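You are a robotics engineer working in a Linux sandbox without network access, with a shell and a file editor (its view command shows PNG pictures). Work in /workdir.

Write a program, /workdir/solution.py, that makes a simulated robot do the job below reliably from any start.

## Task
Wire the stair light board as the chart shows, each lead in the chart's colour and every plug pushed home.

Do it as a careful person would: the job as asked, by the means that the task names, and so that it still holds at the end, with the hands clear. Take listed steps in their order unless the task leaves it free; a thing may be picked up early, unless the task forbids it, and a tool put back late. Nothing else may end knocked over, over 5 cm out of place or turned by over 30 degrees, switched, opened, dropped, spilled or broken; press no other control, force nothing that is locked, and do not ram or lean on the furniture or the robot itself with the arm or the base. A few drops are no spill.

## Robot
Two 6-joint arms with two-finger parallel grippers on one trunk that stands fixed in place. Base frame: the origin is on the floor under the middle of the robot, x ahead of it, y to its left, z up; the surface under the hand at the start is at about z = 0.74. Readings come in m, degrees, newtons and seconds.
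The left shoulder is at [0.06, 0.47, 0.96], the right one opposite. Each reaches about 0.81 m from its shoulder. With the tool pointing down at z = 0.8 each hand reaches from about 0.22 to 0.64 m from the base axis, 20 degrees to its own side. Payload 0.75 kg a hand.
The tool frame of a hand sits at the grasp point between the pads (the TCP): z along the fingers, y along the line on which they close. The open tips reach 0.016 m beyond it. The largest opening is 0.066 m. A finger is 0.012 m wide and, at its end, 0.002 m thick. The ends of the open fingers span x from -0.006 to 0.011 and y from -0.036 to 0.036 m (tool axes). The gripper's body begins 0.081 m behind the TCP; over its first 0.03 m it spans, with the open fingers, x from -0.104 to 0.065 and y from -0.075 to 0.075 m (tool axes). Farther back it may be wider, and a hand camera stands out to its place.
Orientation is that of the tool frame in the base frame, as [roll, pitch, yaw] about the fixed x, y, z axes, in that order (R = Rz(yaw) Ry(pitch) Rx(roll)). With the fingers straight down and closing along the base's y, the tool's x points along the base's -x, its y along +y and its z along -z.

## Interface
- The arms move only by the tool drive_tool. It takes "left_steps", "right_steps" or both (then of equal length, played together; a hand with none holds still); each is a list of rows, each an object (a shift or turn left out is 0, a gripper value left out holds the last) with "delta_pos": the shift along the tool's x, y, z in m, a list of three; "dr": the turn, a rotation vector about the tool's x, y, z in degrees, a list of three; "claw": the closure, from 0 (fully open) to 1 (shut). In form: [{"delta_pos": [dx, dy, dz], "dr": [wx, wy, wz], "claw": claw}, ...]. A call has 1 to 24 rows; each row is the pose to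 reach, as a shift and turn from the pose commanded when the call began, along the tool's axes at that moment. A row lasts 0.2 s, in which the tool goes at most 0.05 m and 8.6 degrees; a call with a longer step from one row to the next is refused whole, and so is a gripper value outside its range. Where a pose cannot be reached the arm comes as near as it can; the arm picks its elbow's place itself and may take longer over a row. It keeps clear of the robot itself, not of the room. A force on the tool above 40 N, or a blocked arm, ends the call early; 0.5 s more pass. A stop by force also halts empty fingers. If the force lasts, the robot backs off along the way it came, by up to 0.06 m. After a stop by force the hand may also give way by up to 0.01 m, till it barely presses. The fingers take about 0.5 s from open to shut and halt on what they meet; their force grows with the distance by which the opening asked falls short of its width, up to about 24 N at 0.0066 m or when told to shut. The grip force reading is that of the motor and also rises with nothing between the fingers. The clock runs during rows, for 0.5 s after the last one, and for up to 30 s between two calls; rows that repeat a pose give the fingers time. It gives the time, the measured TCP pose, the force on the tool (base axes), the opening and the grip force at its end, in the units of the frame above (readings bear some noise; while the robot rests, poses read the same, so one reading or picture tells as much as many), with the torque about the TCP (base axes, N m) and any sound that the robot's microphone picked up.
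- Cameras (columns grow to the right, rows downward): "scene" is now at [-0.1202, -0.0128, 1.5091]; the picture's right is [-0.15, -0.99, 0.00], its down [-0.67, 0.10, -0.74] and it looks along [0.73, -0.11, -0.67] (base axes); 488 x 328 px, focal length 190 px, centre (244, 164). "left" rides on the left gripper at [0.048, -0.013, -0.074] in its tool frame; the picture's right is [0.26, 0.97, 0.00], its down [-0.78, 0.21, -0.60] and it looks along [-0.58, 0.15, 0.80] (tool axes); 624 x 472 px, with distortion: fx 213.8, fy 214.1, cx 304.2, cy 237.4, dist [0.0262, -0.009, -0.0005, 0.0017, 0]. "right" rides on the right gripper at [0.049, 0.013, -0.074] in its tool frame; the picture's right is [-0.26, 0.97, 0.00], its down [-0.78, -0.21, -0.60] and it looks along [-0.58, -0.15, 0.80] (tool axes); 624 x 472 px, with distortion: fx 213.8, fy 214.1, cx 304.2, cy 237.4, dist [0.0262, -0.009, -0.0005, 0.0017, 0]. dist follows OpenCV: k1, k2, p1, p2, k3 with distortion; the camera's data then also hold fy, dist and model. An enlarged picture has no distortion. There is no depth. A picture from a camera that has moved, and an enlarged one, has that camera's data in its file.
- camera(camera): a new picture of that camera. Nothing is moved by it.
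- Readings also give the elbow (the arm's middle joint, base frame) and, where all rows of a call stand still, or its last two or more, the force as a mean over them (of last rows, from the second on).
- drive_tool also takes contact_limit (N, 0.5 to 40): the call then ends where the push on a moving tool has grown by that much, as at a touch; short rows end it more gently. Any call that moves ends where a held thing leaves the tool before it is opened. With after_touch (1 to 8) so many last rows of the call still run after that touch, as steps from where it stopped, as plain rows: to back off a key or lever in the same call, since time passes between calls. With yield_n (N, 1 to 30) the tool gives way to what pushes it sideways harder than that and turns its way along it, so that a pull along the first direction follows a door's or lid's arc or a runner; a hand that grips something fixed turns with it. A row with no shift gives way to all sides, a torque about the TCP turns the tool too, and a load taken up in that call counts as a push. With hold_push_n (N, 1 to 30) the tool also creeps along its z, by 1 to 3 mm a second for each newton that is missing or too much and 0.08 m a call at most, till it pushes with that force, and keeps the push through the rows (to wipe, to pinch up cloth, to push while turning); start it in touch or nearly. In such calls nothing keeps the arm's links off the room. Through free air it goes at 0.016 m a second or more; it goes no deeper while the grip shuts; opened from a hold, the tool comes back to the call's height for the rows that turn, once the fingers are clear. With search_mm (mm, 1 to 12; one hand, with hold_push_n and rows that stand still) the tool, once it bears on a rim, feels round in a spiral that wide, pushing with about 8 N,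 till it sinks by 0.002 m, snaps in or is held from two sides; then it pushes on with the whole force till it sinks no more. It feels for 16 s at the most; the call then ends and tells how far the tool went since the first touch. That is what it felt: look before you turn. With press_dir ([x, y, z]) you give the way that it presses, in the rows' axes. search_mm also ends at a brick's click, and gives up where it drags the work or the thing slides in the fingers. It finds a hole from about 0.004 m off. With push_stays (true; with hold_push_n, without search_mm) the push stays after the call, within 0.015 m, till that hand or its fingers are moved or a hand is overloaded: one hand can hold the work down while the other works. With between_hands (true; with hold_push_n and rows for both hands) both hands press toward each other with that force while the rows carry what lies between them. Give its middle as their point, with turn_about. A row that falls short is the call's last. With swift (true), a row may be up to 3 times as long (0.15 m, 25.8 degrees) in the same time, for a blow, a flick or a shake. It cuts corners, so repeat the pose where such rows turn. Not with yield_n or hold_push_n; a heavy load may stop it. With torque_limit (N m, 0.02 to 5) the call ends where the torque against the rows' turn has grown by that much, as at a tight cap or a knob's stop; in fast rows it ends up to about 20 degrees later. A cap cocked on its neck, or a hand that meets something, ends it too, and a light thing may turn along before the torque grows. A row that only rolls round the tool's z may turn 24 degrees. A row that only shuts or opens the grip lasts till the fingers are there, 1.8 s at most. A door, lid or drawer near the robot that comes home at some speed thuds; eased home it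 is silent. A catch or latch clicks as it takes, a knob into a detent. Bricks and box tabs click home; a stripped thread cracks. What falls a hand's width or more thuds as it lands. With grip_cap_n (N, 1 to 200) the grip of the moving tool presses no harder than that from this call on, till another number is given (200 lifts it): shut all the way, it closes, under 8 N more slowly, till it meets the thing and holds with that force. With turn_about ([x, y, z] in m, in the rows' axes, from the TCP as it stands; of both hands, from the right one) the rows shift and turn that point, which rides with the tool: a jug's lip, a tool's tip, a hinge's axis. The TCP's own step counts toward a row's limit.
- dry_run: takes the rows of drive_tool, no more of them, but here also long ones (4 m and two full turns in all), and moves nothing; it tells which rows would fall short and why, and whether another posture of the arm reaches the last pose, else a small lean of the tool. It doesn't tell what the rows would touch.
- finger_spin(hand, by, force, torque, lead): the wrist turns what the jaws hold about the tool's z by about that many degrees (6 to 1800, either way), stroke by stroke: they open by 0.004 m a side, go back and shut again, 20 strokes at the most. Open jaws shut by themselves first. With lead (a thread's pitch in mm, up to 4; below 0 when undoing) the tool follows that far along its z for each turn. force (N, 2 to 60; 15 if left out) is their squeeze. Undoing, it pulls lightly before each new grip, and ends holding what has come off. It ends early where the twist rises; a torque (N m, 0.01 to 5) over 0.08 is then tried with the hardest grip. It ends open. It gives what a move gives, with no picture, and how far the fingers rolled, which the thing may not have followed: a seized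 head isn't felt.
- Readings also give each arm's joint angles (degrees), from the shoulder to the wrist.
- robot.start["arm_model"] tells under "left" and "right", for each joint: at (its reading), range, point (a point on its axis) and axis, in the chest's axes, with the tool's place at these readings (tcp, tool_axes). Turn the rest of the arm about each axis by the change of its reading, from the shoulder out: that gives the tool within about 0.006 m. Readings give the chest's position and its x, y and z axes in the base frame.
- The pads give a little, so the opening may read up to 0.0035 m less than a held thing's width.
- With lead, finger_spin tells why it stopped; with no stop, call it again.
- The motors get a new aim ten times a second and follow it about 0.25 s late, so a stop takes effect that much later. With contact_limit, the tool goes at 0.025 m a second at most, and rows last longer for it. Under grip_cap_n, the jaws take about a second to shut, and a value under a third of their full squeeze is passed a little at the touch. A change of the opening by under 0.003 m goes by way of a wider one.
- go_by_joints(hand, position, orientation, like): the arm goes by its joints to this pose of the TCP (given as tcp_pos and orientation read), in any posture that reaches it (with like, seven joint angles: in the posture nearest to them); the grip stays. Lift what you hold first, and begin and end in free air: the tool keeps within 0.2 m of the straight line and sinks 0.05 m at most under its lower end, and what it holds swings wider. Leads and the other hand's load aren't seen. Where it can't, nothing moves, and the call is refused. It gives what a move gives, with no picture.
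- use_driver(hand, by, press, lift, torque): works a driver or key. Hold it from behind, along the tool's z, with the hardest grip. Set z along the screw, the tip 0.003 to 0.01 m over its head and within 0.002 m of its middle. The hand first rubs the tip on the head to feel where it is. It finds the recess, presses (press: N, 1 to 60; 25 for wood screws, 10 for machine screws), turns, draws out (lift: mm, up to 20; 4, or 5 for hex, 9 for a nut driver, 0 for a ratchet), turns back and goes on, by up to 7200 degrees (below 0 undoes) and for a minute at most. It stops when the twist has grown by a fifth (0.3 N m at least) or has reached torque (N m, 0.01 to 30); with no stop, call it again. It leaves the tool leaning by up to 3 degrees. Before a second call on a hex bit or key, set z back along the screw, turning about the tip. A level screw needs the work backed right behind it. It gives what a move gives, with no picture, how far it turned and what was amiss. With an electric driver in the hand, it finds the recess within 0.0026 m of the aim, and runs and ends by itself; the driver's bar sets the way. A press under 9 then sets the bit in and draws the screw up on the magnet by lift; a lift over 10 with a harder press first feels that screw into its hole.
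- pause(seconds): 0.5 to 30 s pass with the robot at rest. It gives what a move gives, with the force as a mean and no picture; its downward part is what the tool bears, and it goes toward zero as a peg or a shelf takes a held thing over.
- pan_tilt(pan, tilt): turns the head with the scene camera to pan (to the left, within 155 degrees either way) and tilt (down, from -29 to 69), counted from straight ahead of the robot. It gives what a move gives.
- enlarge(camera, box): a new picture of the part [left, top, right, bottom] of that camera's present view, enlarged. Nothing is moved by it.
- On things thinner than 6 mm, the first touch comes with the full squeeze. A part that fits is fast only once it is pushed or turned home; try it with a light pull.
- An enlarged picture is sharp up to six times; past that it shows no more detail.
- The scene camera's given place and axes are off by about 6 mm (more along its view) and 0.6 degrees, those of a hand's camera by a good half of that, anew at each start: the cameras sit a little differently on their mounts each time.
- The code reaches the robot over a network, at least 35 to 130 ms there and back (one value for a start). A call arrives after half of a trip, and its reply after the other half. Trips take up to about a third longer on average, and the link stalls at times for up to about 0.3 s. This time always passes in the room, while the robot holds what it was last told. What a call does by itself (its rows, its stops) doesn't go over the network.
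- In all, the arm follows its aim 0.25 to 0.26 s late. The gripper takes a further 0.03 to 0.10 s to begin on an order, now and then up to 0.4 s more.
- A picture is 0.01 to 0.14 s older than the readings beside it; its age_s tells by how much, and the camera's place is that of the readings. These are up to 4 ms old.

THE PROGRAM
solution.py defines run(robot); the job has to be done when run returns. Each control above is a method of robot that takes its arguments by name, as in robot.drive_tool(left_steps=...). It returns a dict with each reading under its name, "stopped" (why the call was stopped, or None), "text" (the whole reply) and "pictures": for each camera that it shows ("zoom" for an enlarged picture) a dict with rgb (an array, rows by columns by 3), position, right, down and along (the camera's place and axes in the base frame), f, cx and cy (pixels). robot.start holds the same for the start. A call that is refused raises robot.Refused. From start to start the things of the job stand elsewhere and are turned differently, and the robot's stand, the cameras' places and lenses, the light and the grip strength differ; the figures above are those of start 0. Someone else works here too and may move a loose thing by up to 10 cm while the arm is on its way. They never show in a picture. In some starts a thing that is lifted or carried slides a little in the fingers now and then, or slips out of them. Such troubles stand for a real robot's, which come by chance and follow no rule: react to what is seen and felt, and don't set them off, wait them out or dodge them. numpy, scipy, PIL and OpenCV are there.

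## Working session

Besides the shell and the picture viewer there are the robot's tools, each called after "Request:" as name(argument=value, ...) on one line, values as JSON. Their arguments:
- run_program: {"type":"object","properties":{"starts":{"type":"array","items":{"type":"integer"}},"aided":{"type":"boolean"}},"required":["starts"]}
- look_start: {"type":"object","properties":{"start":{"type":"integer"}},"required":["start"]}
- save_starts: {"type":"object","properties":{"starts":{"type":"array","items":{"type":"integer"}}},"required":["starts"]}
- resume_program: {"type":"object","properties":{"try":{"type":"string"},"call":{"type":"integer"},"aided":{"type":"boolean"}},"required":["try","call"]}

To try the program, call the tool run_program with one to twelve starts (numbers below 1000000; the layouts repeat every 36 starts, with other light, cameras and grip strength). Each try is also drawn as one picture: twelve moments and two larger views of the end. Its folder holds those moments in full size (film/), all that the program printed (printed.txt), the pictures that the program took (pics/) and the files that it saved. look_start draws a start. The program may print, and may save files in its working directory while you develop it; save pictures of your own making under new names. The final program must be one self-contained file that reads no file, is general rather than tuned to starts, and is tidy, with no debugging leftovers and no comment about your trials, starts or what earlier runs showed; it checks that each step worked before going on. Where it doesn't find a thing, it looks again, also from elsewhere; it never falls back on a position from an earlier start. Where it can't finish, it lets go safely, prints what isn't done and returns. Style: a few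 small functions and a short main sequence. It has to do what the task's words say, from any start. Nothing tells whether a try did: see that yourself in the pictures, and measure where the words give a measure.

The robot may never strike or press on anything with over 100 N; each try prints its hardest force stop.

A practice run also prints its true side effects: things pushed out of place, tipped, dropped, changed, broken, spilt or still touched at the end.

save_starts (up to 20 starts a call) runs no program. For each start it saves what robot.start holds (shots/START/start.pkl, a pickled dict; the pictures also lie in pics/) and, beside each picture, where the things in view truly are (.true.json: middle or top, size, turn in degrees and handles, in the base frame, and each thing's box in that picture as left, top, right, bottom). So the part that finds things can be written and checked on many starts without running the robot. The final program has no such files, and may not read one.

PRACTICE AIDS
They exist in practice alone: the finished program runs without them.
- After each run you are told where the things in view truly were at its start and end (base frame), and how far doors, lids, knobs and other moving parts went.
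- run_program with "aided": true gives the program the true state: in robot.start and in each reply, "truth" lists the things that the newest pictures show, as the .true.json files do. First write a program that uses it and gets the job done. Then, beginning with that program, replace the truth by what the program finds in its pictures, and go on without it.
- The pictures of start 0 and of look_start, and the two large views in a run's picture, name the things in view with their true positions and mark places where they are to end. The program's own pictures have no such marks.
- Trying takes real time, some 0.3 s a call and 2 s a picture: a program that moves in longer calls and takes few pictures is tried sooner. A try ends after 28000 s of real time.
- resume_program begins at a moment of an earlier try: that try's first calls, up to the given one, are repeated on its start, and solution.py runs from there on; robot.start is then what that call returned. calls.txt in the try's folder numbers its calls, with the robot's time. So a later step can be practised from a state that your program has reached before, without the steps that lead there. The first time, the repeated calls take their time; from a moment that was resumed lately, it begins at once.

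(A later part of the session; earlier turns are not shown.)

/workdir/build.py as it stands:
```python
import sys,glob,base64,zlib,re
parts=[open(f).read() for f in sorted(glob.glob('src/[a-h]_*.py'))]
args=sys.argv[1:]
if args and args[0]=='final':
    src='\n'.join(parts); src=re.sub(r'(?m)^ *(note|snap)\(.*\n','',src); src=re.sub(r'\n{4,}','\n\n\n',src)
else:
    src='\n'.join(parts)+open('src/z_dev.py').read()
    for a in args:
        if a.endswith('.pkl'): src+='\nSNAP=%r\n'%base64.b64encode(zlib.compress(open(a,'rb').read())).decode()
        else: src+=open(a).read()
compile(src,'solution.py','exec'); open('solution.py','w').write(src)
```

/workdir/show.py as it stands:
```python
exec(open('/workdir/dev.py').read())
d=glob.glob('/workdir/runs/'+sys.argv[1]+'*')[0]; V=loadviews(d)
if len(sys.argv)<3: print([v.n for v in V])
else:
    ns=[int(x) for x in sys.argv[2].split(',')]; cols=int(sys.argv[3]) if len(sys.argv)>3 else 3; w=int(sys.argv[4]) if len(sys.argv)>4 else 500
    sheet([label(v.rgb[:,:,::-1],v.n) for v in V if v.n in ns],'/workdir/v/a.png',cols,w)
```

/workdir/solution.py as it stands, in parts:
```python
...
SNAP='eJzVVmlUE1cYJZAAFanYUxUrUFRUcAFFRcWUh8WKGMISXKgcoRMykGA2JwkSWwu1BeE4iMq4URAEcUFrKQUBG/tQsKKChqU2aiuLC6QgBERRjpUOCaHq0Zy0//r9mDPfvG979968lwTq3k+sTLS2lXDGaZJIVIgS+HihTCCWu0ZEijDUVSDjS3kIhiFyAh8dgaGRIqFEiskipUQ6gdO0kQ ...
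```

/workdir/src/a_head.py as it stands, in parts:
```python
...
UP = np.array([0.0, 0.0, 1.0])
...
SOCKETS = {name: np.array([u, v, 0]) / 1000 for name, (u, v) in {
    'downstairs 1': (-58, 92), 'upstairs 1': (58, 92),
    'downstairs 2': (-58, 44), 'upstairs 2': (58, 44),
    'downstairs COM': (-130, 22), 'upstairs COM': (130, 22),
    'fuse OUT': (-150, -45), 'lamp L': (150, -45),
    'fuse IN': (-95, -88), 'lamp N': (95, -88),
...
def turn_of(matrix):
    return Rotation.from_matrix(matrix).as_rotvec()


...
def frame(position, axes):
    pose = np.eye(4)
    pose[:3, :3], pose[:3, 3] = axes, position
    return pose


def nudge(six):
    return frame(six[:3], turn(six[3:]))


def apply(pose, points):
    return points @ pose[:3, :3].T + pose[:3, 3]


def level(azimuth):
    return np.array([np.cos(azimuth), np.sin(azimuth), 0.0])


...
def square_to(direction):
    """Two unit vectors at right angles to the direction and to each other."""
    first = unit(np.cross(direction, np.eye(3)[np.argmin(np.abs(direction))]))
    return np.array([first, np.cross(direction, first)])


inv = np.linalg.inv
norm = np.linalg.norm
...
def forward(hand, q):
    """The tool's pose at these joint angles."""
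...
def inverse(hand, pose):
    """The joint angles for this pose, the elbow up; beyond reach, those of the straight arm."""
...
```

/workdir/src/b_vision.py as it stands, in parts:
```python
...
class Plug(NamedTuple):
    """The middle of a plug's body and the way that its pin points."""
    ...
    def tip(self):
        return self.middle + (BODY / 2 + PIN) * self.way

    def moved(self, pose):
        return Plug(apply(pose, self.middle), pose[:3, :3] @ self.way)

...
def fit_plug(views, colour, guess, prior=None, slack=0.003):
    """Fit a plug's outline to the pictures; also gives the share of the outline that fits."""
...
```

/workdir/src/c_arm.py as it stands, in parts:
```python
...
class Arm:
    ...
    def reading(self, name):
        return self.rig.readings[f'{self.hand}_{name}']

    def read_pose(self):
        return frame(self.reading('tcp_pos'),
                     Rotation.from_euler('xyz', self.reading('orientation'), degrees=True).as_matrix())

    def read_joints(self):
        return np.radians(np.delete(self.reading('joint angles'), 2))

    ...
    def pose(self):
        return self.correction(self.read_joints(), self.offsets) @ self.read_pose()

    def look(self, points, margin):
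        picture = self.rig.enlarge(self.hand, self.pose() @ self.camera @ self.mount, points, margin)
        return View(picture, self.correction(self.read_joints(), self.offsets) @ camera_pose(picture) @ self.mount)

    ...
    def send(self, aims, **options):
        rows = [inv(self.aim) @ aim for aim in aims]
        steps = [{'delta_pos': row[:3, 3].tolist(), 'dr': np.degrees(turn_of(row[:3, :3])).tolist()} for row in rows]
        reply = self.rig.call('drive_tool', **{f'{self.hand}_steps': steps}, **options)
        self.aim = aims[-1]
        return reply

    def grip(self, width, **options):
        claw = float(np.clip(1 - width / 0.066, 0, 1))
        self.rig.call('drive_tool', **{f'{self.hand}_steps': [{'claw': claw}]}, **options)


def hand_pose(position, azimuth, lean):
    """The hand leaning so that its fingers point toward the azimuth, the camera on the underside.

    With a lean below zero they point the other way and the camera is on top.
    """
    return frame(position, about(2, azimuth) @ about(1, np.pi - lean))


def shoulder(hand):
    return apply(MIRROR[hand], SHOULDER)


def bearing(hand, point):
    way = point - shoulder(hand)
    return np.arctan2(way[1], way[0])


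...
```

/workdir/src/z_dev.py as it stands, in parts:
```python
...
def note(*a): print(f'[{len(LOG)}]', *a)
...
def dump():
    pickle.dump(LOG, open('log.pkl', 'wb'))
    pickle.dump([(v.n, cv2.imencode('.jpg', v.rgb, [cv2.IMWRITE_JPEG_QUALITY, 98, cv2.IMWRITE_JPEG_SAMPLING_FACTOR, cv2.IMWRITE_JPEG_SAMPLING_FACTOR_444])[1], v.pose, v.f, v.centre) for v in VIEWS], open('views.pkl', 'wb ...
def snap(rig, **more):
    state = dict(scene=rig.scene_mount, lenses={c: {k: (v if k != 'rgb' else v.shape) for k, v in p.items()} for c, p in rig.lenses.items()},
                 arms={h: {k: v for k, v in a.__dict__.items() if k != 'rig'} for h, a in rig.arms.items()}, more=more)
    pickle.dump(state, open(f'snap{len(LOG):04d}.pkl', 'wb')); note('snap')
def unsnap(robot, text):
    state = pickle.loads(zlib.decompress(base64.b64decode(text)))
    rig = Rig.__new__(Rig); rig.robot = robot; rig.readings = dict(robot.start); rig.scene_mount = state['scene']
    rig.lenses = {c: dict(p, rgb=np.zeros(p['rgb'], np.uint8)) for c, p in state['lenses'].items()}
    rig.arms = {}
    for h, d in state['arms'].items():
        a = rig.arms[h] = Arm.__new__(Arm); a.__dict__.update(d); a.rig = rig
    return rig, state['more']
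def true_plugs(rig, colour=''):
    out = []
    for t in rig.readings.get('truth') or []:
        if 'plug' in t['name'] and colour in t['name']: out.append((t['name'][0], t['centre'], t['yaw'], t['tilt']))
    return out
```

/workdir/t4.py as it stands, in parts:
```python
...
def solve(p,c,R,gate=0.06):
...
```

View /workdir/v/a.png

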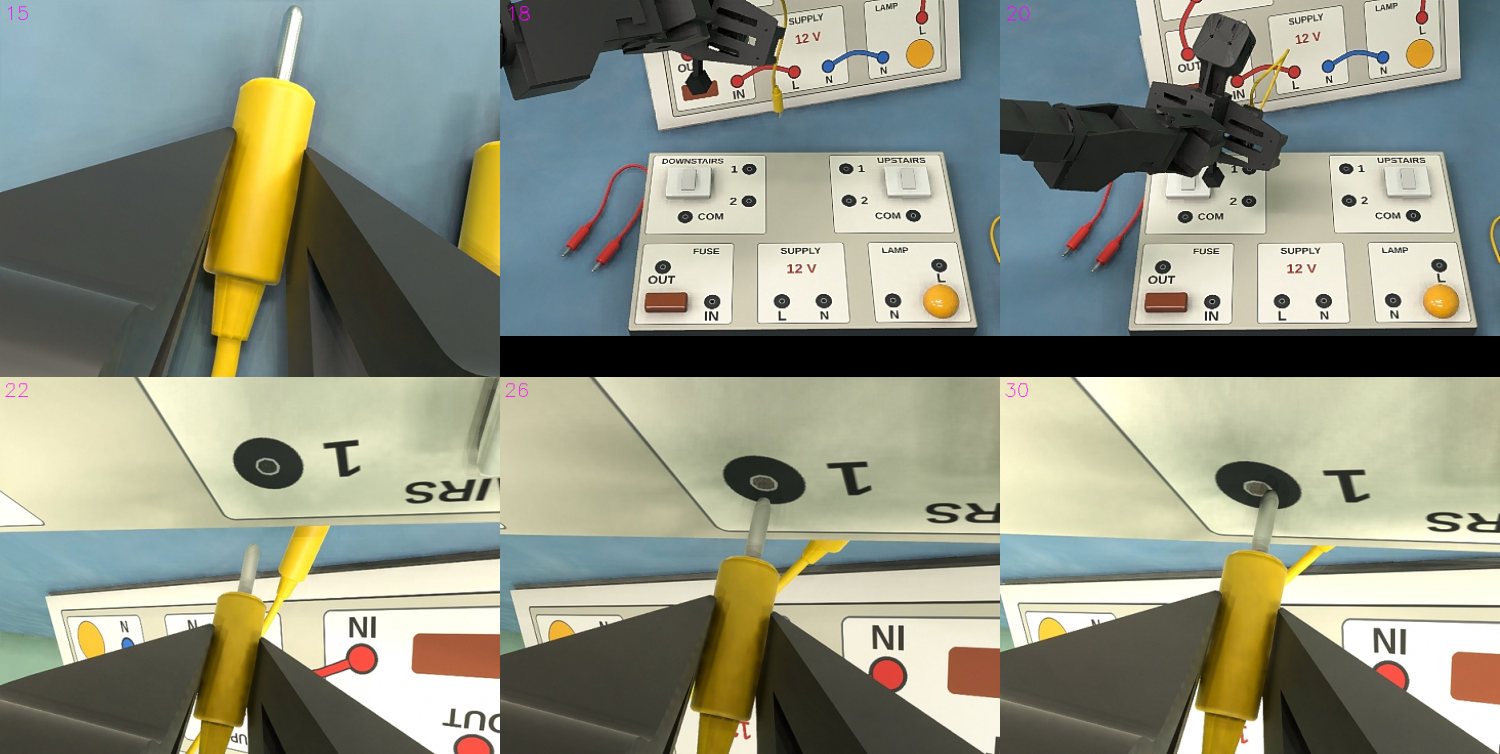

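```bash
cd /workdir; cat > src/x_mot.py <<'E'
KP=np.array([43,265,227,10.4,37,10.4])
def jac(hand,q,point=np.zeros(3)):
    P=forward(hand,q); J=np.zeros((6,6))
    for j in range(6):
        Q=forward(hand,q+1e-5*np.eye(6)[j]); J[:3,j]=(apply(Q,point)-apply(P,point))/1e-5; J[3:,j]=turn_of(Q[:3,:3]@P[:3,:3].T)/1e-5
    return J
def wrap(a): return (a+np.pi)%(2*np.pi)-np.pi
def ik(hand,P,near):
    a=inverse(hand,P); b=a.copy(); b[3]=wrap(a[3]+np.pi); b[4]=-a[4]; b[5]=wrap(a[5]+np.pi)
    return min((a,b),key=lambda q:norm(q-near))
def follow(arm,qs,step=0.04,**k):
    aims=[]; q0=arm.goal
    for q in qs:
        n=1
        while True:
            P=[forward(arm.hand,q0+(q-q0)*i/n) for i in range(n+1)]
            D=[inv(a)@b for a,b in zip(P,P[1:])]
            if max(max(norm(d[:3,3])/step,norm(turn_of(d[:3,:3]))/0.14) for d in D)<=1: break
            n+=1
        aims+=P[1:]; q0=q
    arm.goal=q0
    for i in range(0,len(aims),24):
        r=arm.send(aims[i:i+24],**k)
        if r['stopped']: arm.aim=arm.read_pose(); arm.goal=ik(arm.hand,arm.aim,arm.read_joints()); return r
    return r
def lag(arm): return arm.read_joints()-arm.goal
def swing(arm,P):
    arm.swing(P); arm.goal=ik(arm.hand,arm.aim,arm.read_joints())
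def reach(arm,poses,step=0.04,**k):
    l=lag(arm); qs=[]; q=arm.goal
    for p in poses: q=ik(arm.hand,p,q); qs.append(q-arm.offsets-l)
    return follow(arm,qs,step,**k)
def dq5(arm,point,way,target,dirn):
    P=arm.pose(); J=jac(arm.hand,arm.read_joints()+arm.offsets,point); w=P[:3,:3]@way
    B=square_to(dirn); A=np.r_[J[:3],0.1*B@J[3:]]; e=np.r_[target-apply(P,point),0.1*B@np.cross(w,dirn)]
    return A.T@np.linalg.solve(A@A.T+1e-6*np.eye(5),e)
def up(P,h): return frame(P[:3,3]+[0,0,h],P[:3,:3])
def rep(arm,*a): note(*a,'pos',(arm.pose()[:3,3]*1000).round(1),'lag',np.degrees(lag(arm)).round(1),'F',arm.reading('force'),'w',arm.reading('width'))
def rep2(arm,held,S,*a):
    p=held.moved(arm.pose()); note(*a,'tip',((p.tip-S)*1000).round(1),'tilt',np.degrees(p.way[:2]).round(1),'q4,5',np.degrees(arm.read_joints()[3:5]).round(0),'lag',np.degrees(lag(arm)).round(1),'F',arm.reading('force'))
E
cat > src/e7.py <<'E'
def run(robot):
  try:
    rig,m=unsnap(robot,SNAP); board=m['board']; arm=rig.arms['left']
    az=np.radians(-102-90); g=Plug(np.array([0.4538,0.286,0.746]),level(az))
    R=hand_pose([0,0,0],az+np.pi,-np.radians(40)); R[:3,3]=g.middle-0.012*R[:3,2]
    arm.grip(0.03); swing(arm,up(R,0.1)); reach(arm,[up(R,0.04)])
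    g,s=fit_plug([arm.look(g.middle,0.035)],'yellow',g,prior=lambda p:[(p.middle[2]-0.745)*1000,p.way[2]*50]); note(g,s)
    R[:3,3]=g.middle-0.012*R[:3,2]
    for h in (0.012,0.004,0.001):
        reach(arm,[up(R,h)],0.01)
    arm.grip(0); rep(arm,'grip')
    v=arm.look(g.middle,0.03); g2,s=fit_plug([v],'yellow',g,prior=lambda p:[(p.middle[2]-0.745)*10000,p.way[2]*500]); note(g2,s)
    held=g2.moved(inv(arm.pose())); note('held',held)
    reach(arm,[up(R,0.05),up(R,0.1)]); rep(arm,'lifted')
    S=apply(board,SOCKETS['downstairs 2']); note('S',S,norm((S-shoulder('left'))[:2]))
    th=np.arctan2(held.way[0],held.way[2]); P=hand_pose([0,0,0],bearing('left',S),th); P[:3,3]=S-P[:3,:3]@held.tip
    for h in (0.2,0.12,0.06,0.025):
        q=ik('left',up(P,h),np.zeros(6)); q[5]+=q[3]; q[3]=0; follow(arm,[q-arm.offsets-np.radians([0,.6,.4,0,0,0])]); rep2(arm,held,S,np.degrees(q).round(0))
    for h in (0.018,0.012,0.008,0.005,0.003,0.003):
        follow(arm,[arm.goal+dq5(arm,held.tip,held.way,S+[0,0,h],-UP)],0.01); rep2(arm,held,S,h)
        if h in (0.012,0.003): arm.look(np.array([S,apply(arm.pose(),held.middle)]),0.022)
    note(true_plugs(rig,'yellow')[:2])
    snap(rig,board=board,held=tuple(held),P=P,S=S)
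    for h in (0,-0.003,-0.006,-0.009):
        follow(arm,[arm.goal+dq5(arm,held.tip,held.way,S+[0,0,max(h,held.moved(arm.pose()).tip[2]-S[2]-0.003)],-UP)],0.01); rep2(arm,held,S,h)
        arm.look(np.array([S,apply(arm.pose(),held.middle)]),0.022)
    for i in range(10):
        J=jac('left',arm.read_joints()+arm.offsets,held.tip)
        follow(arm,[arm.goal+J[:3].T@[0,0,-2.5]/KP],0.01); rep2(arm,held,S,'push',i)
        if i%3==0: arm.look(np.array([S,apply(arm.pose(),held.middle)]),0.022); note(true_plugs(rig,'yellow')[:2])
  finally: dump()
E
python3 build.py src/x_mot.py src/e7.py runs/009_start6/snap0040.pkl
```

```text
(no output)
```

Request:
resume_program(try="009_start6", call=40, aided=true)

```text
start 6: the program ran to its end; ended at 95 s after 45 calls; force stops 0; side effects: stair board is still touched; yellow lead b is still touched; picture: runs/011_start6/film.png
truly, at the start (base frame, m): red lead middle [0.453, 0.177, 0.743]; red plug middle [0.387, 0.224, 0.746], turned -118.0 degrees; red plug middle [0.368, 0.187, 0.746], turned -118.0 degrees; red lead middle [0.461, -0.352, 0.743]; red plug middle [0.385, -0.316, 0.746], turned -101.0 degrees; red plug middle [0.377, -0.357, 0.746], turned -101.0 degrees; yellow lead middle [0.531, 0.29, 0.743]; yellow plug middle [0.457, 0.328, 0.746], turned -102.0 degrees; yellow plug middle [0.448, 0.287, 0.746], turned -102.0 degrees; yellow lead middle [0.381, -0.285, 0.743]; yellow plug middle [0.302, -0.261, 0.746], turned -95.0 degrees; yellow plug middle [0.298, -0.303, 0.746], turned -95.0 degrees; red lead middle [0.558, 0.443, 0.743]; blue lead middle [0.554, -0.483, 0.743]; blue plug middle [0.477, -0.449, 0.746], turned -128.0 degrees; wiring board middle [0.378, -0.033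, 0.767], turned -89.0 degrees
truly, at the end (base frame, m): red lead middle [0.453, 0.177, 0.743]; red plug middle [0.387, 0.224, 0.746], turned -118.0 degrees; red plug middle [0.368, 0.187, 0.746], turned -118.0 degrees; red lead middle [0.461, -0.352, 0.743]; red plug middle [0.385, -0.316, 0.746], turned -101.0 degrees; red plug middle [0.377, -0.357, 0.746], turned -101.0 degrees; yellow lead middle [0.469, 0.016, 0.808]; yellow plug middle [0.475, 0.107, 0.782], turned -165.0 degrees; yellow plug middle [0.42, 0.028, 0.791], turned -132.0 degrees; yellow lead middle [0.381, -0.285, 0.743]; yellow plug middle [0.302, -0.261, 0.746], turned -95.0 degrees; yellow plug middle [0.298, -0.303, 0.746], turned -95.0 degrees; red lead middle [0.558, 0.443, 0.743]; blue lead middle [0.554, -0.483, 0.743]; wiring board middle [0.378, -0.033, 0.767], turned -89.0 degrees; wiring chart middle [0.703, -0.035, 0.873], turned -76.0 degrees
tip [-0.7  1.2  3.5] tilt [-0.1  0.2] q4,5 [-2. -8.] lag [-0.2  0.5  0.2  0.4  0.1 -0.4] F [-1.0, 1.0, 2.7]
[20] 0.003 tip [-1.3  1.6  1.5] tilt [-0.3  0.3] q4,5 [-2. -8.] lag [-0.2  0.4  0.4  0.4  0.3 -0.4] F [-1.5, 3.7, 2.8]
[22] 0.003 tip [-1.7  1.2  0.9] tilt [-0.2  0.4] q4,5 [-2. -8.] lag [-0.1  0.5  0.6 -0.2  0.6  0. ] F [-2.9, 1.9, 3.2]
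[23] [('y', [0.488, 0.108, 0.782], -178.0, 90), ('y', [0.42, 0.027, 0.804], -133.0, 2)]
[23] snap
[24] 0 tip [-0.5 -0.8  0.5] tilt [-0.  0.] q4,5 [-2. -9.] lag [-0.1  0.5  0.6 -0.4  0.6  0.3] F [-4.9, 4.2, 3.9]
[26] -0.003 tip [-0.2 -1.1 -2. ] tilt [ 0.1 -0.2] q4,5 [ -2. -10.] lag [ 0.   0.4  0.5 -0.4  0.5  0.3] F [-3.3, 4.3, 4.3]
[28] -0.006 tip [ 0.7 -1.1 -2.9] tilt [ 0.2 -0.3] q4,5 [ -3. -10.] lag [-0.   0.3  0.5 -1.   0.2  0.8] F [-3.1, 2.4, 4.3]
[30] -0.009 tip [ 0.7 -1.3 -4.5] tilt [ 0.3 -0.2] q4,5 [ -0. -10.] lag [ 0.2  0.3  0.4  1.8  0.  -1.7] F [-4.0, 5.6, 5.6]
[32] push 0 tip [ 0.6 -1.1 -5. ] tilt [0. 0.] q4,5 [ -2. -10.] lag [ 0.1 -0.  -0.1  0.4 -0.1 -0.4] F [-1.5, 2.2, 4.2]
[33] [('y', [0.488, 0.108, 0.782], -171.0, 90), ('y', [0.422, 0.025, 0.798], -133.0, 1)]
[34] push 1 tip [ 0.6 -0.9 -5.5] tilt [-0.1 -0.1] q4,5 [ -3. -10.] lag [-0.1 -0.2 -0.3 -1.  -0.7  1. ] F [0.0, 0.2, 6.4]
[35] push 2 tip [-0.8  0.4 -8.9] tilt [-0.6  0.6] q4,5 [-4. -9.] lag [-0.1 -0.4 -0.6 -1.8 -0.7  1.6] F [1.0, -1.9, 6.6]
[36] push 3 tip [-1.   1.  -9.9] tilt [-0.7  0.8] q4,5 [-0. -9.] lag [ 0.1 -0.6 -0.8  1.4 -1.2 -1.3] F [2.1, -2.5, 9.4]
[37] [('y', [0.475, 0.107, 0.782], -165.0, 90), ('y', [0.421, 0.026, 0.794], -132.0, 2)]
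[38] push 4 tip [ -1.5   1.8 -10.6] tilt [-1.   1.1] q4,5 [-2. -8.] lag [ 0.  -1.  -1.2 -0.2 -1.3  0.2] F [2.9, -4.5, 12.0]
[39] push 5 tip [ -1.6   2.1 -10.8] tilt [-0.9  1.3] q4,5 [-2. -8.] lag [ 0.  -1.3 -1.4 -0.1 -1.7 -0.1] F [4.3, -5.1, 15.5]
[40] push 6 tip [ -2.2   2.9 -11.5] tilt [-1.3  1.4] q4,5 [-2. -8.] lag [ 0.  -1.6 -1.6  0.4 -2.  -0.2] F [5.4, -5.8, 17.6]
[41] [('y', [0.475, 0.107, 0.782], -165.0, 90), ('y', [0.42, 0.028, 0.792], -131.0, 6)]
[42] push 7 tip [ -3.9   5.1 -14.3] tilt [-1.9  2.2] q4,5 [-3. -7.] lag [-0.1 -1.9 -1.8 -0.9 -1.6  0.8] F [4.5, -7.6, 18.7]
[43] push 8 tip [ -5.    6.3 -16.1] tilt [-2.2  2.6] q4,5 [-5. -6.] lag [-0.1 -2.1 -2.  -2.7 -1.8  2.4] F [5.1, -9.4, 19.5]
[44] push 9 tip [ -6.1   7.8 -18.5] tilt [-2.4  3.1] q4,5 [-0. -6.] lag [ 0.1 -2.3 -2.3  1.8 -2.  -1.9] F [5.5, -6.8, 21.5]
[45] [('y', [0.475, 0.107, 0.782], -165.0, 90), ('y', [0.42, 0.028, 0.791], -132.0, 8)]
```

```bash
cd /workdir; head -16 runs/011_start6/printed.txt | cut -c1-200;  python3 show.py 011 23,25,27,29,31,33,37,41,45 3 450
```

```text
[4] Plug(middle=array([0.454, 0.286, 0.745]), way=array([-0.9787,  0.2048, -0.0113])) 0.875
[8] grip pos [462.2 286.3 755.2] lag [ 0.   0.2  0.8 -0.1 -0.1 -0.1] F [-3.3, 1.4, 5.3] w 0.0107
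[9] Plug(middle=array([0.4547, 0.2878, 0.7469]), way=array([-0.9771,  0.2126, -0.0001])) 0.75
[9] held Plug(middle=array([ 0.0006, -0.0001,  0.0112]), way=array([0.7689, 0.0044, 0.6394]))
[10] lifted pos [459.1 286.1 838. ] lag [-0.1  2.2  0.7  0.  -0.5 -0.3] F [1.1, -0.7, -5.5] w 0.0107
[10] S [0.4259 0.0247 0.7764] 0.5763738695595534
[11] [51. 14. 95.  0. 21.  0.] tip [ -0.1   0.1 188.7] tilt [-0.9  1.4] q4,5 [-2. 23.] lag [-0.   1.9 -0.2  0.2  1.  -0.2] F [6.1, -8.9, -0.4]
[12] [ 51.  20. 102.   0.   8.   0.] tip [  1.   -1.1 123.8] tilt [ 0.2 -0. ] q4,5 [-1.  9.] lag [-0.1  0.5 -0.2  0.8  0.5 -0.8] F [0.1, -2.0, 3.9]
[13] [ 51.  27. 104.   0.  -2.   0.] tip [ 1.5  0.3 64.7] tilt [0.2 0. ] q4,5 [-2.  0.] lag [-0.1  0.3  0.  -0.3  0.7  0.3] F [1.0, -2.0, 2.9]
[14] [ 51.  32. 105.   0.  -7.   0.] tip [ 2.4 -0.4 28.3] tilt [0.4 0.3] q4,5 [-1. -5.] lag [-0.1  0.5 -0.2  1.5  0.7 -1.7] F [1.8, -1.5, 3.1]
[15] 0.018 tip [-0.1 -0.1 18.4] tilt [-0.1 -0.2] q4,5 [-2. -7.] lag [-0.2  0.5 -0.2 -0.3  0.6  0.1] F [1.3, -1.3, 3.0]
[16] 0.012 tip [-0.1 -0.1 11.7] tilt [-0.1 -0.2] q4,5 [-2. -8.] lag [-0.2  0.5 -0.2  0.2  0.5  0.1] F [0.7, -0.7, 3.6]
[18] 0.008 tip [0.5 0.1 8.9] tilt [ 0.4 -0.1] q4,5 [-1. -8.] lag [-0.2  0.5 -0.   0.9  0.2 -0.9] F [2.4, -0.4, 3.7]
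[19] 0.005 tip [-0.7  1.2  3.5] tilt [-0.1  0.2] q4,5 [-2. -8.] lag [-0.2  0.5  0.2  0.4  0.1 -0.4] F [-1.0, 1.0, 2.7]
[20] 0.003 tip [-1.3  1.6  1.5] tilt [-0.3  0.3] q4,5 [-2. -8.] lag [-0.2  0.4  0.4  0.4  0.3 -0.4] F [-1.5, 3.7, 2.8]
[22] 0.003 tip [-1.7  1.2  0.9] tilt [-0.2  0.4] q4,5 [-2. -8.] lag [-0.1  0.5  0.6 -0.2  0.6  0. ] F [-2.9, 1.9, 3.2]
```

View /workdir/v/a.png

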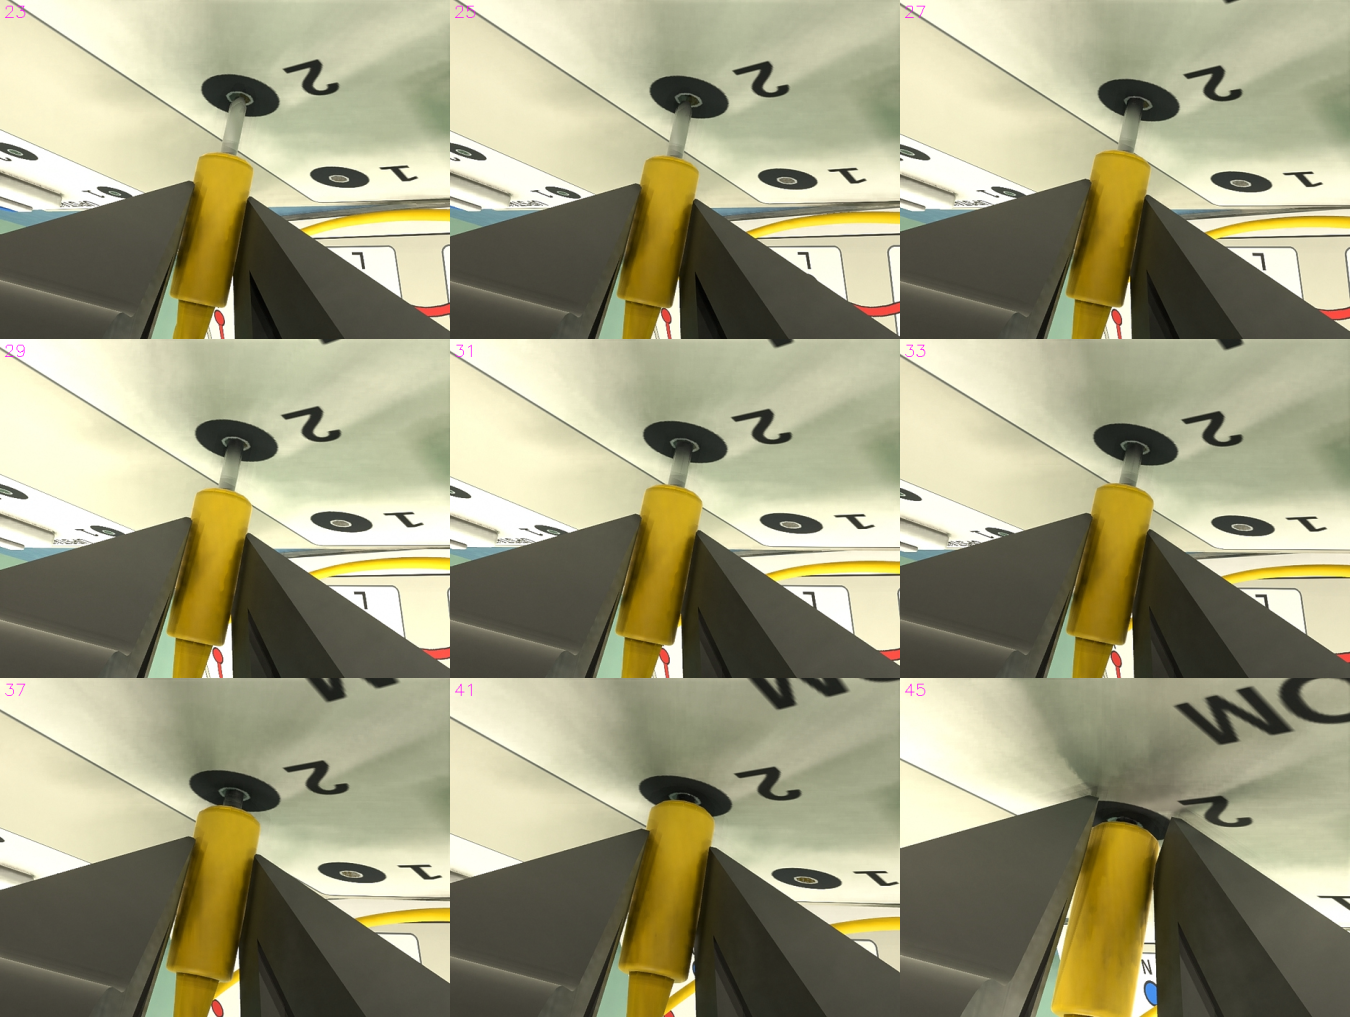

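```bash
cd /workdir; sed -n '1,2p;60,66p' runs/011_start6/calls.txt | cut -c1-150; ls runs/011_start6
cat > src/e8.py <<'E'
def run(robot):
  try:
    rig,m=unsnap(robot,SNAP); board=m['board']; arm=rig.arms['left']; held=Plug(*m['held']); S=m['S']
    for i in range(16):
        z=held.moved(arm.pose()).tip[2]-S[2]
        follow(arm,[arm.goal+dq5(arm,held.tip,held.way,S+[0,0,z-0.0025],-UP)],0.01); rep2(arm,held,S,i)
        arm.look(np.array([S,apply(arm.pose(),held.middle)]),0.022); note([p for p in true_plugs(rig,'yellow') if p[1][1]>0 and p[3]<60])
    arm.grip(0.025); rep2(arm,held,S,'open'); arm.look(np.array([S,apply(arm.pose(),held.middle)]),0.022); note([p for p in true_plugs(rig,'yellow') if p[1][1]>0 and p[3]<60])
    P=arm.pose(); reach(arm,[P@nudge([0,0,-0.03,0,0,0]),P@nudge([0,0,-0.07,0,0,0])]); arm.look(np.array([S,S+[0,0,0.03]]),0.022);note([p for p in true_plugs(rig,'yellow') if p[1][1]>0 and p[3]<60])
  finally: dump()
E
python3 build.py src/x_mot.py src/e8.py runs/011_start6/snap0023.pkl
```

```text
1 2.4 s go_by_joints
2 4.8 s go_by_joints
60 80.0 s drive_tool
61 80.1 s enlarge
62 81.0 s drive_tool
63 81.1 s enlarge
64 82.1 s drive_tool
65 82.2 s enlarge
66 83.2 s drive_tool
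calls.txt
film
film.png
log.pkl
pics
printed.txt
snap0023.pkl
solution.py
views.pkl
```

Request:
resume_program(try="011_start6", call=63, aided=true)

```text
start 6: the program ran to its end; ended at 100 s after 36 calls; force stops 0; side effects: none; picture: runs/012_start6/film.png
truly, at the start (base frame, m): red lead middle [0.453, 0.177, 0.743]; red plug middle [0.387, 0.224, 0.746], turned -118.0 degrees; red plug middle [0.368, 0.187, 0.746], turned -118.0 degrees; red lead middle [0.461, -0.352, 0.743]; red plug middle [0.385, -0.316, 0.746], turned -101.0 degrees; red plug middle [0.377, -0.357, 0.746], turned -101.0 degrees; yellow lead middle [0.531, 0.29, 0.743]; yellow plug middle [0.457, 0.328, 0.746], turned -102.0 degrees; yellow plug middle [0.448, 0.287, 0.746], turned -102.0 degrees; yellow lead middle [0.381, -0.285, 0.743]; yellow plug middle [0.302, -0.261, 0.746], turned -95.0 degrees; yellow plug middle [0.298, -0.303, 0.746], turned -95.0 degrees; red lead middle [0.558, 0.443, 0.743]; blue lead middle [0.554, -0.483, 0.743]; blue plug middle [0.477, -0.449, 0.746], turned -128.0 degrees; wiring board middle [0.378, -0.033, 0.767], turned -89.0 degrees
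truly, at the end (base frame, m): red lead middle [0.453, 0.177, 0.743]; red plug middle [0.387, 0.224, 0.746], turned -118.0 degrees; red plug middle [0.368, 0.187, 0.746], turned -118.0 degrees; red lead middle [0.461, -0.352, 0.743]; red plug middle [0.385, -0.316, 0.746], turned -101.0 degrees; red plug middle [0.377, -0.357, 0.746], turned -101.0 degrees; yellow lead middle [0.446, 0.004, 0.804]; yellow plug middle [0.382, 0.064, 0.784], turned -122.0 degrees; yellow plug middle [0.422, 0.026, 0.791], turned -141.0 degrees; yellow lead middle [0.381, -0.285, 0.743]; yellow plug middle [0.302, -0.261, 0.746], turned -95.0 degrees; yellow plug middle [0.298, -0.303, 0.746], turned -95.0 degrees; red lead middle [0.558, 0.443, 0.743]; blue lead middle [0.554, -0.483, 0.743]; wiring board middle [0.378, -0.033, 0.767], turned -89.0 degrees; wiring chart middle [0.703, -0.035, 0.873], turned -76.0 degrees
1 -0. ] q4,5 [ -3. -10.] lag [-0.   0.   0.5 -1.1  1.   1. ] F [-6.1, 8.3, 7.7]
[6] [('y', [0.423, 0.025, 0.8], -141.0, 2)]
[7] 3 tip [ 0.6 -1.2 -5.5] tilt [ 0.3 -0.2] q4,5 [ -3. -10.] lag [ 0.   0.2  0.4 -0.8  0.6  0.5] F [-5.2, 8.2, 8.4]
[8] [('y', [0.423, 0.024, 0.798], -141.0, 3)]
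[9] 4 tip [ 1.3 -1.9 -5.7] tilt [ 0.4 -0.6] q4,5 [ -2. -11.] lag [ 0.1  0.2  0.3  0.3  0.  -0.4] F [-2.2, 3.5, 6.7]
[10] [('y', [0.423, 0.024, 0.798], -140.0, 5)]
[11] 5 tip [ 1.4 -1.9 -5.7] tilt [ 0.4 -0.5] q4,5 [ -2. -11.] lag [ 0.1  0.1  0.2 -0.  -0.5 -0.1] F [-2.2, 2.4, 5.7]
[12] [('y', [0.423, 0.024, 0.797], -140.0, 5)]
[13] 6 tip [ 0.7 -1.2 -6.7] tilt [ 0.1 -0.3] q4,5 [ -3. -10.] lag [-0.   0.1  0.1 -1.1 -0.6  1. ] F [-0.2, 0.3, 4.4]
[14] [('y', [0.423, 0.025, 0.796], -140.0, 3)]
[15] 7 tip [ 0.4 -0.8 -7.3] tilt [-0.1 -0.2] q4,5 [ -4. -10.] lag [ 0.   0.  -0.1 -2.2 -0.5  2.1] F [-0.6, 0.0, 4.8]
[16] [('y', [0.422, 0.025, 0.796], -140.0, 2)]
[17] 8 tip [ 0.5 -0.9 -7.9] tilt [-0.  -0.2] q4,5 [ -4. -10.] lag [-0.1 -0.1 -0.2 -2.4 -0.3  2.4] F [-0.9, -1.2, 6.9]
[18] [('y', [0.422, 0.025, 0.795], -140.0, 2)]
[19] 9 tip [ 0.4 -0.7 -8.9] tilt [0.4 0.1] q4,5 [ -2. -10.] lag [ 0.2 -0.3 -0.4  0.1 -0.1 -0.1] F [-0.6, 1.1, 9.6]
[20] [('y', [0.422, 0.025, 0.794], -140.0, 2)]
[21] 10 tip [  0.4  -1.  -10.1] tilt [ 0.3 -0.2] q4,5 [ -0. -11.] lag [ 0.3 -0.3 -0.5  1.4 -0.3 -1.3] F [-0.7, 0.4, 12.1]
[22] [('y', [0.422, 0.025, 0.793], -140.0, 2)]
[23] 11 tip [  0.4  -0.9 -10.4] tilt [ 0.1 -0.3] q4,5 [ -2. -11.] lag [ 0.2 -0.5 -0.4 -0.7 -0.4  0.5] F [-4.1, 3.6, 12.4]
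[24] [('y', [0.422, 0.025, 0.793], -140.0, 2)]
[25] 12 tip [  0.5  -1.  -10.7] tilt [ 0.3 -0.2] q4,5 [ -1. -11.] lag [ 0.3 -0.7 -0.4  0.7 -0.6 -0.8] F [-2.7, 2.2, 12.8]
[26] [('y', [0.422, 0.025, 0.792], -140.0, 2)]
[27] 13 tip [  0.4  -0.9 -11.6] tilt [ 0.2 -0.2] q4,5 [ -0. -11.] lag [ 0.4 -0.8 -0.4  1.3 -0.7 -1.4] F [-1.9, 2.2, 15.6]
[28] [('y', [0.422, 0.025, 0.791], -140.0, 2)]
[29] 14 tip [  0.7  -0.8 -12.3] tilt [ 0.  -0.3] q4,5 [ -1. -11.] lag [ 0.4 -0.9 -0.4  1.2 -0.9 -1. ] F [-4.0, 2.8, 15.3]
[30] [('y', [0.422, 0.025, 0.791], -139.0, 2)]
[31] 15 tip [  0.7  -0.8 -12.5] tilt [ 0.  -0.3] q4,5 [ -2. -11.] lag [ 0.3 -1.2 -0.5 -0.1 -0.8  0.3] F [-2.3, 1.5, 14.7]
[32] [('y', [0.422, 0.025, 0.791], -140.0, 2)]
[33] open tip [ -0.6   2.7 -20. ] tilt [-0.7  0.4] q4,5 [ -4. -11.] lag [ 0.1 -0.6 -0.5 -1.6 -0.5  1.6] F [-0.1, -1.4, 9.9]
[34] [('y', [0.422, 0.026, 0.791], -140.0, 1)]
[36] [('y', [0.422, 0.026, 0.791], -141.0, 1)]
```

```bash
cd /workdir; cat runs/012_start6/printed.txt | cut -c1-150 | head -24;  python3 show.py 012 10,14,18,22,26,30,32,34,36 3 450
```

```text
[1] 0 tip [-1.6  0.3 -1.2] tilt [-0.1  0.2] q4,5 [-3. -9.] lag [-0.   0.4  0.8 -1.1  0.4  1. ] F [-4.9, 4.7, 4.8]
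[2] [('y', [0.421, 0.025, 0.802], -141.0, 1)]
[3] 1 tip [-0.2 -0.3 -2.1] tilt [-0.1  0.1] q4,5 [-3. -9.] lag [-0.   0.2  0.7 -1.1  0.8  1.1] F [-6.1, 6.7, 4.9]
[4] [('y', [0.422, 0.025, 0.801], -141.0, 1)]
[5] 2 tip [ 0.4 -0.8 -2.5] tilt [ 0.1 -0. ] q4,5 [ -3. -10.] lag [-0.   0.   0.5 -1.1  1.   1. ] F [-6.1, 8.3, 7.7]
[6] [('y', [0.423, 0.025, 0.8], -141.0, 2)]
[7] 3 tip [ 0.6 -1.2 -5.5] tilt [ 0.3 -0.2] q4,5 [ -3. -10.] lag [ 0.   0.2  0.4 -0.8  0.6  0.5] F [-5.2, 8.2, 8.4]
[8] [('y', [0.423, 0.024, 0.798], -141.0, 3)]
[9] 4 tip [ 1.3 -1.9 -5.7] tilt [ 0.4 -0.6] q4,5 [ -2. -11.] lag [ 0.1  0.2  0.3  0.3  0.  -0.4] F [-2.2, 3.5, 6.7]
[10] [('y', [0.423, 0.024, 0.798], -140.0, 5)]
[11] 5 tip [ 1.4 -1.9 -5.7] tilt [ 0.4 -0.5] q4,5 [ -2. -11.] lag [ 0.1  0.1  0.2 -0.  -0.5 -0.1] F [-2.2, 2.4, 5.7]
[12] [('y', [0.423, 0.024, 0.797], -140.0, 5)]
[13] 6 tip [ 0.7 -1.2 -6.7] tilt [ 0.1 -0.3] q4,5 [ -3. -10.] lag [-0.   0.1  0.1 -1.1 -0.6  1. ] F [-0.2, 0.3, 4.4]
[14] [('y', [0.423, 0.025, 0.796], -140.0, 3)]
[15] 7 tip [ 0.4 -0.8 -7.3] tilt [-0.1 -0.2] q4,5 [ -4. -10.] lag [ 0.   0.  -0.1 -2.2 -0.5  2.1] F [-0.6, 0.0, 4.8]
[16] [('y', [0.422, 0.025, 0.796], -140.0, 2)]
[17] 8 tip [ 0.5 -0.9 -7.9] tilt [-0.  -0.2] q4,5 [ -4. -10.] lag [-0.1 -0.1 -0.2 -2.4 -0.3  2.4] F [-0.9, -1.2, 6.9]
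[18] [('y', [0.422, 0.025, 0.795], -140.0, 2)]
[19] 9 tip [ 0.4 -0.7 -8.9] tilt [0.4 0.1] q4,5 [ -2. -10.] lag [ 0.2 -0.3 -0.4  0.1 -0.1 -0.1] F [-0.6, 1.1, 9.6]
[20] [('y', [0.422, 0.025, 0.794], -140.0, 2)]
[21] 10 tip [  0.4  -1.  -10.1] tilt [ 0.3 -0.2] q4,5 [ -0. -11.] lag [ 0.3 -0.3 -0.5  1.4 -0.3 -1.3] F [-0.7, 0.4, 12.1]
[22] [('y', [0.422, 0.025, 0.793], -140.0, 2)]
[23] 11 tip [  0.4  -0.9 -10.4] tilt [ 0.1 -0.3] q4,5 [ -2. -11.] lag [ 0.2 -0.5 -0.4 -0.7 -0.4  0.5] F [-4.1, 3.6, 12.4]
[24] [('y', [0.422, 0.025, 0.793], -140.0, 2)]
```

View /workdir/v/a.png

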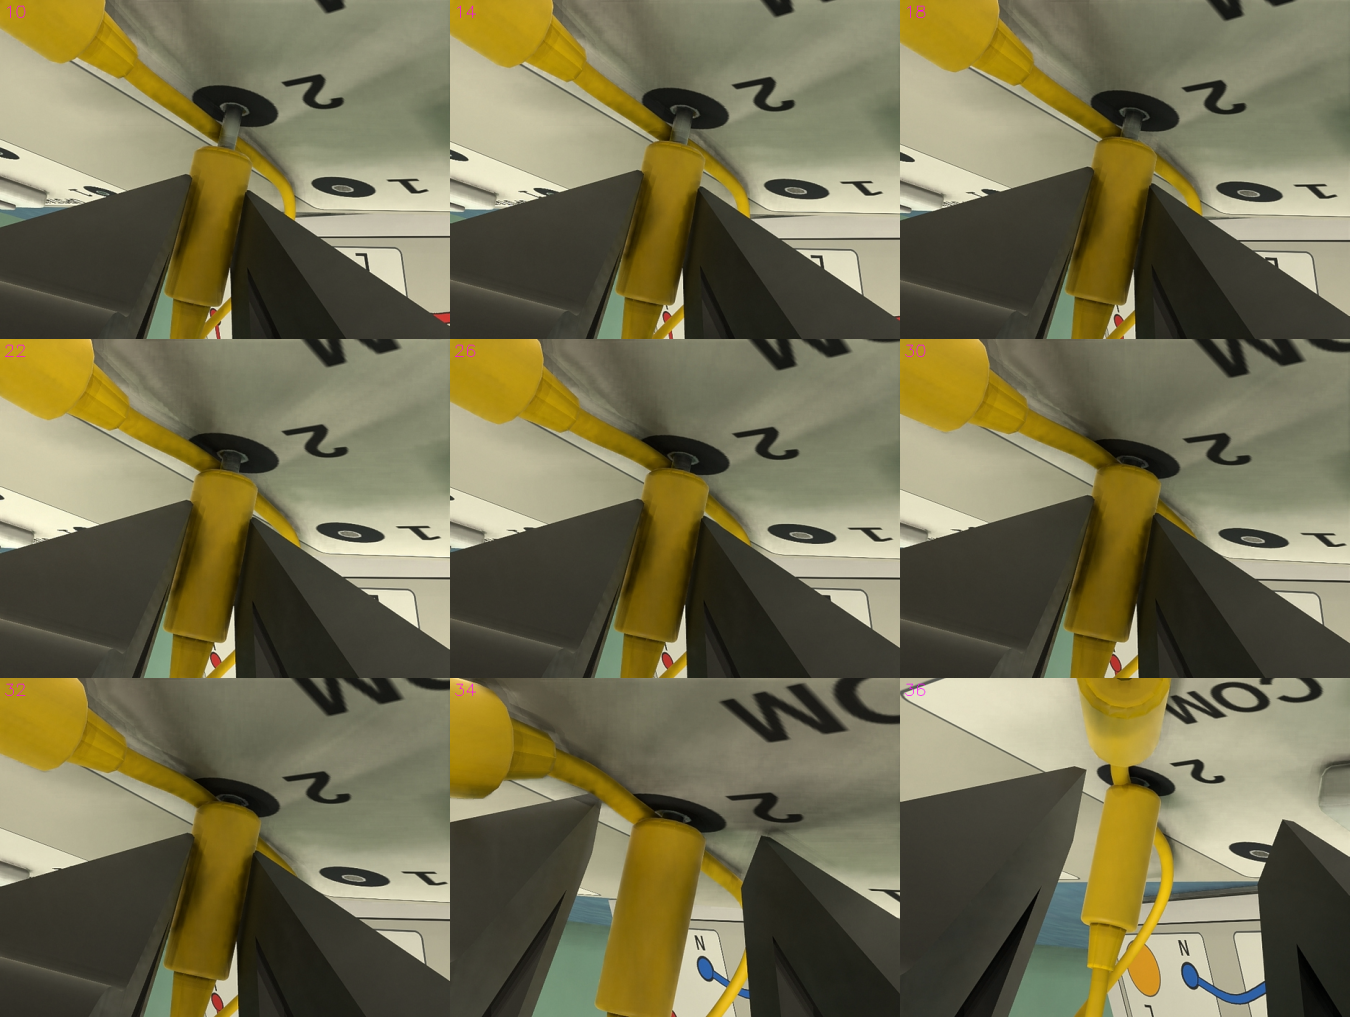

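```bash
cd /workdir; python3 - <<'E'
s=open('src/e7.py').read()
i=s.index("    for h in (0,-0.003")
s=s[:i]+'''    T=lambda:[(p[1],p[3]) for p in true_plugs(rig,'yellow') if p[1][1]>0 and p[3]<60]
    L=lambda:arm.look(np.array([S,apply(arm.pose(),held.middle)]),0.022)
    for i in range(16):
        z=held.moved(arm.pose()).tip[2]-S[2]
        follow(arm,[arm.goal+dq5(arm,held.tip,held.way,S+[0.0003,-0.0005,z-0.004],-UP)],0.01); L(); rep2(arm,held,S,i,T())
        if held.moved(arm.pose()).tip[2]-S[2]<-0.02: break
    arm.grip(0.025); L(); rep2(arm,held,S,'open',T())
    P=arm.pose(); reach(arm,[P@nudge([0,0,-0.03,0,0,0]),P@nudge([0,0,-0.07,0,0,0])]); arm.look(np.array([S,S+[0,0,0.03]]),0.022);note(T())
  finally: dump()
'''
s=s.replace("0.018,0.012,0.008,0.005,0.003,0.003","0.018,0.012,0.007,0.003").replace("R[:3,3]=g.middle-0.012*R[:3,2]\n    for","R[:3,3]=g.middle-0.012*R[:3,2]-0.003*g.way\n    for").replace("(0.012,0.004,0.001)","(0.012,0.004,0.0)")
open('src/e7.py','w').write(s)
E
python3 build.py src/x_mot.py src/e7.py runs/009_start6/snap0040.pkl
```

```text
(no output)
```

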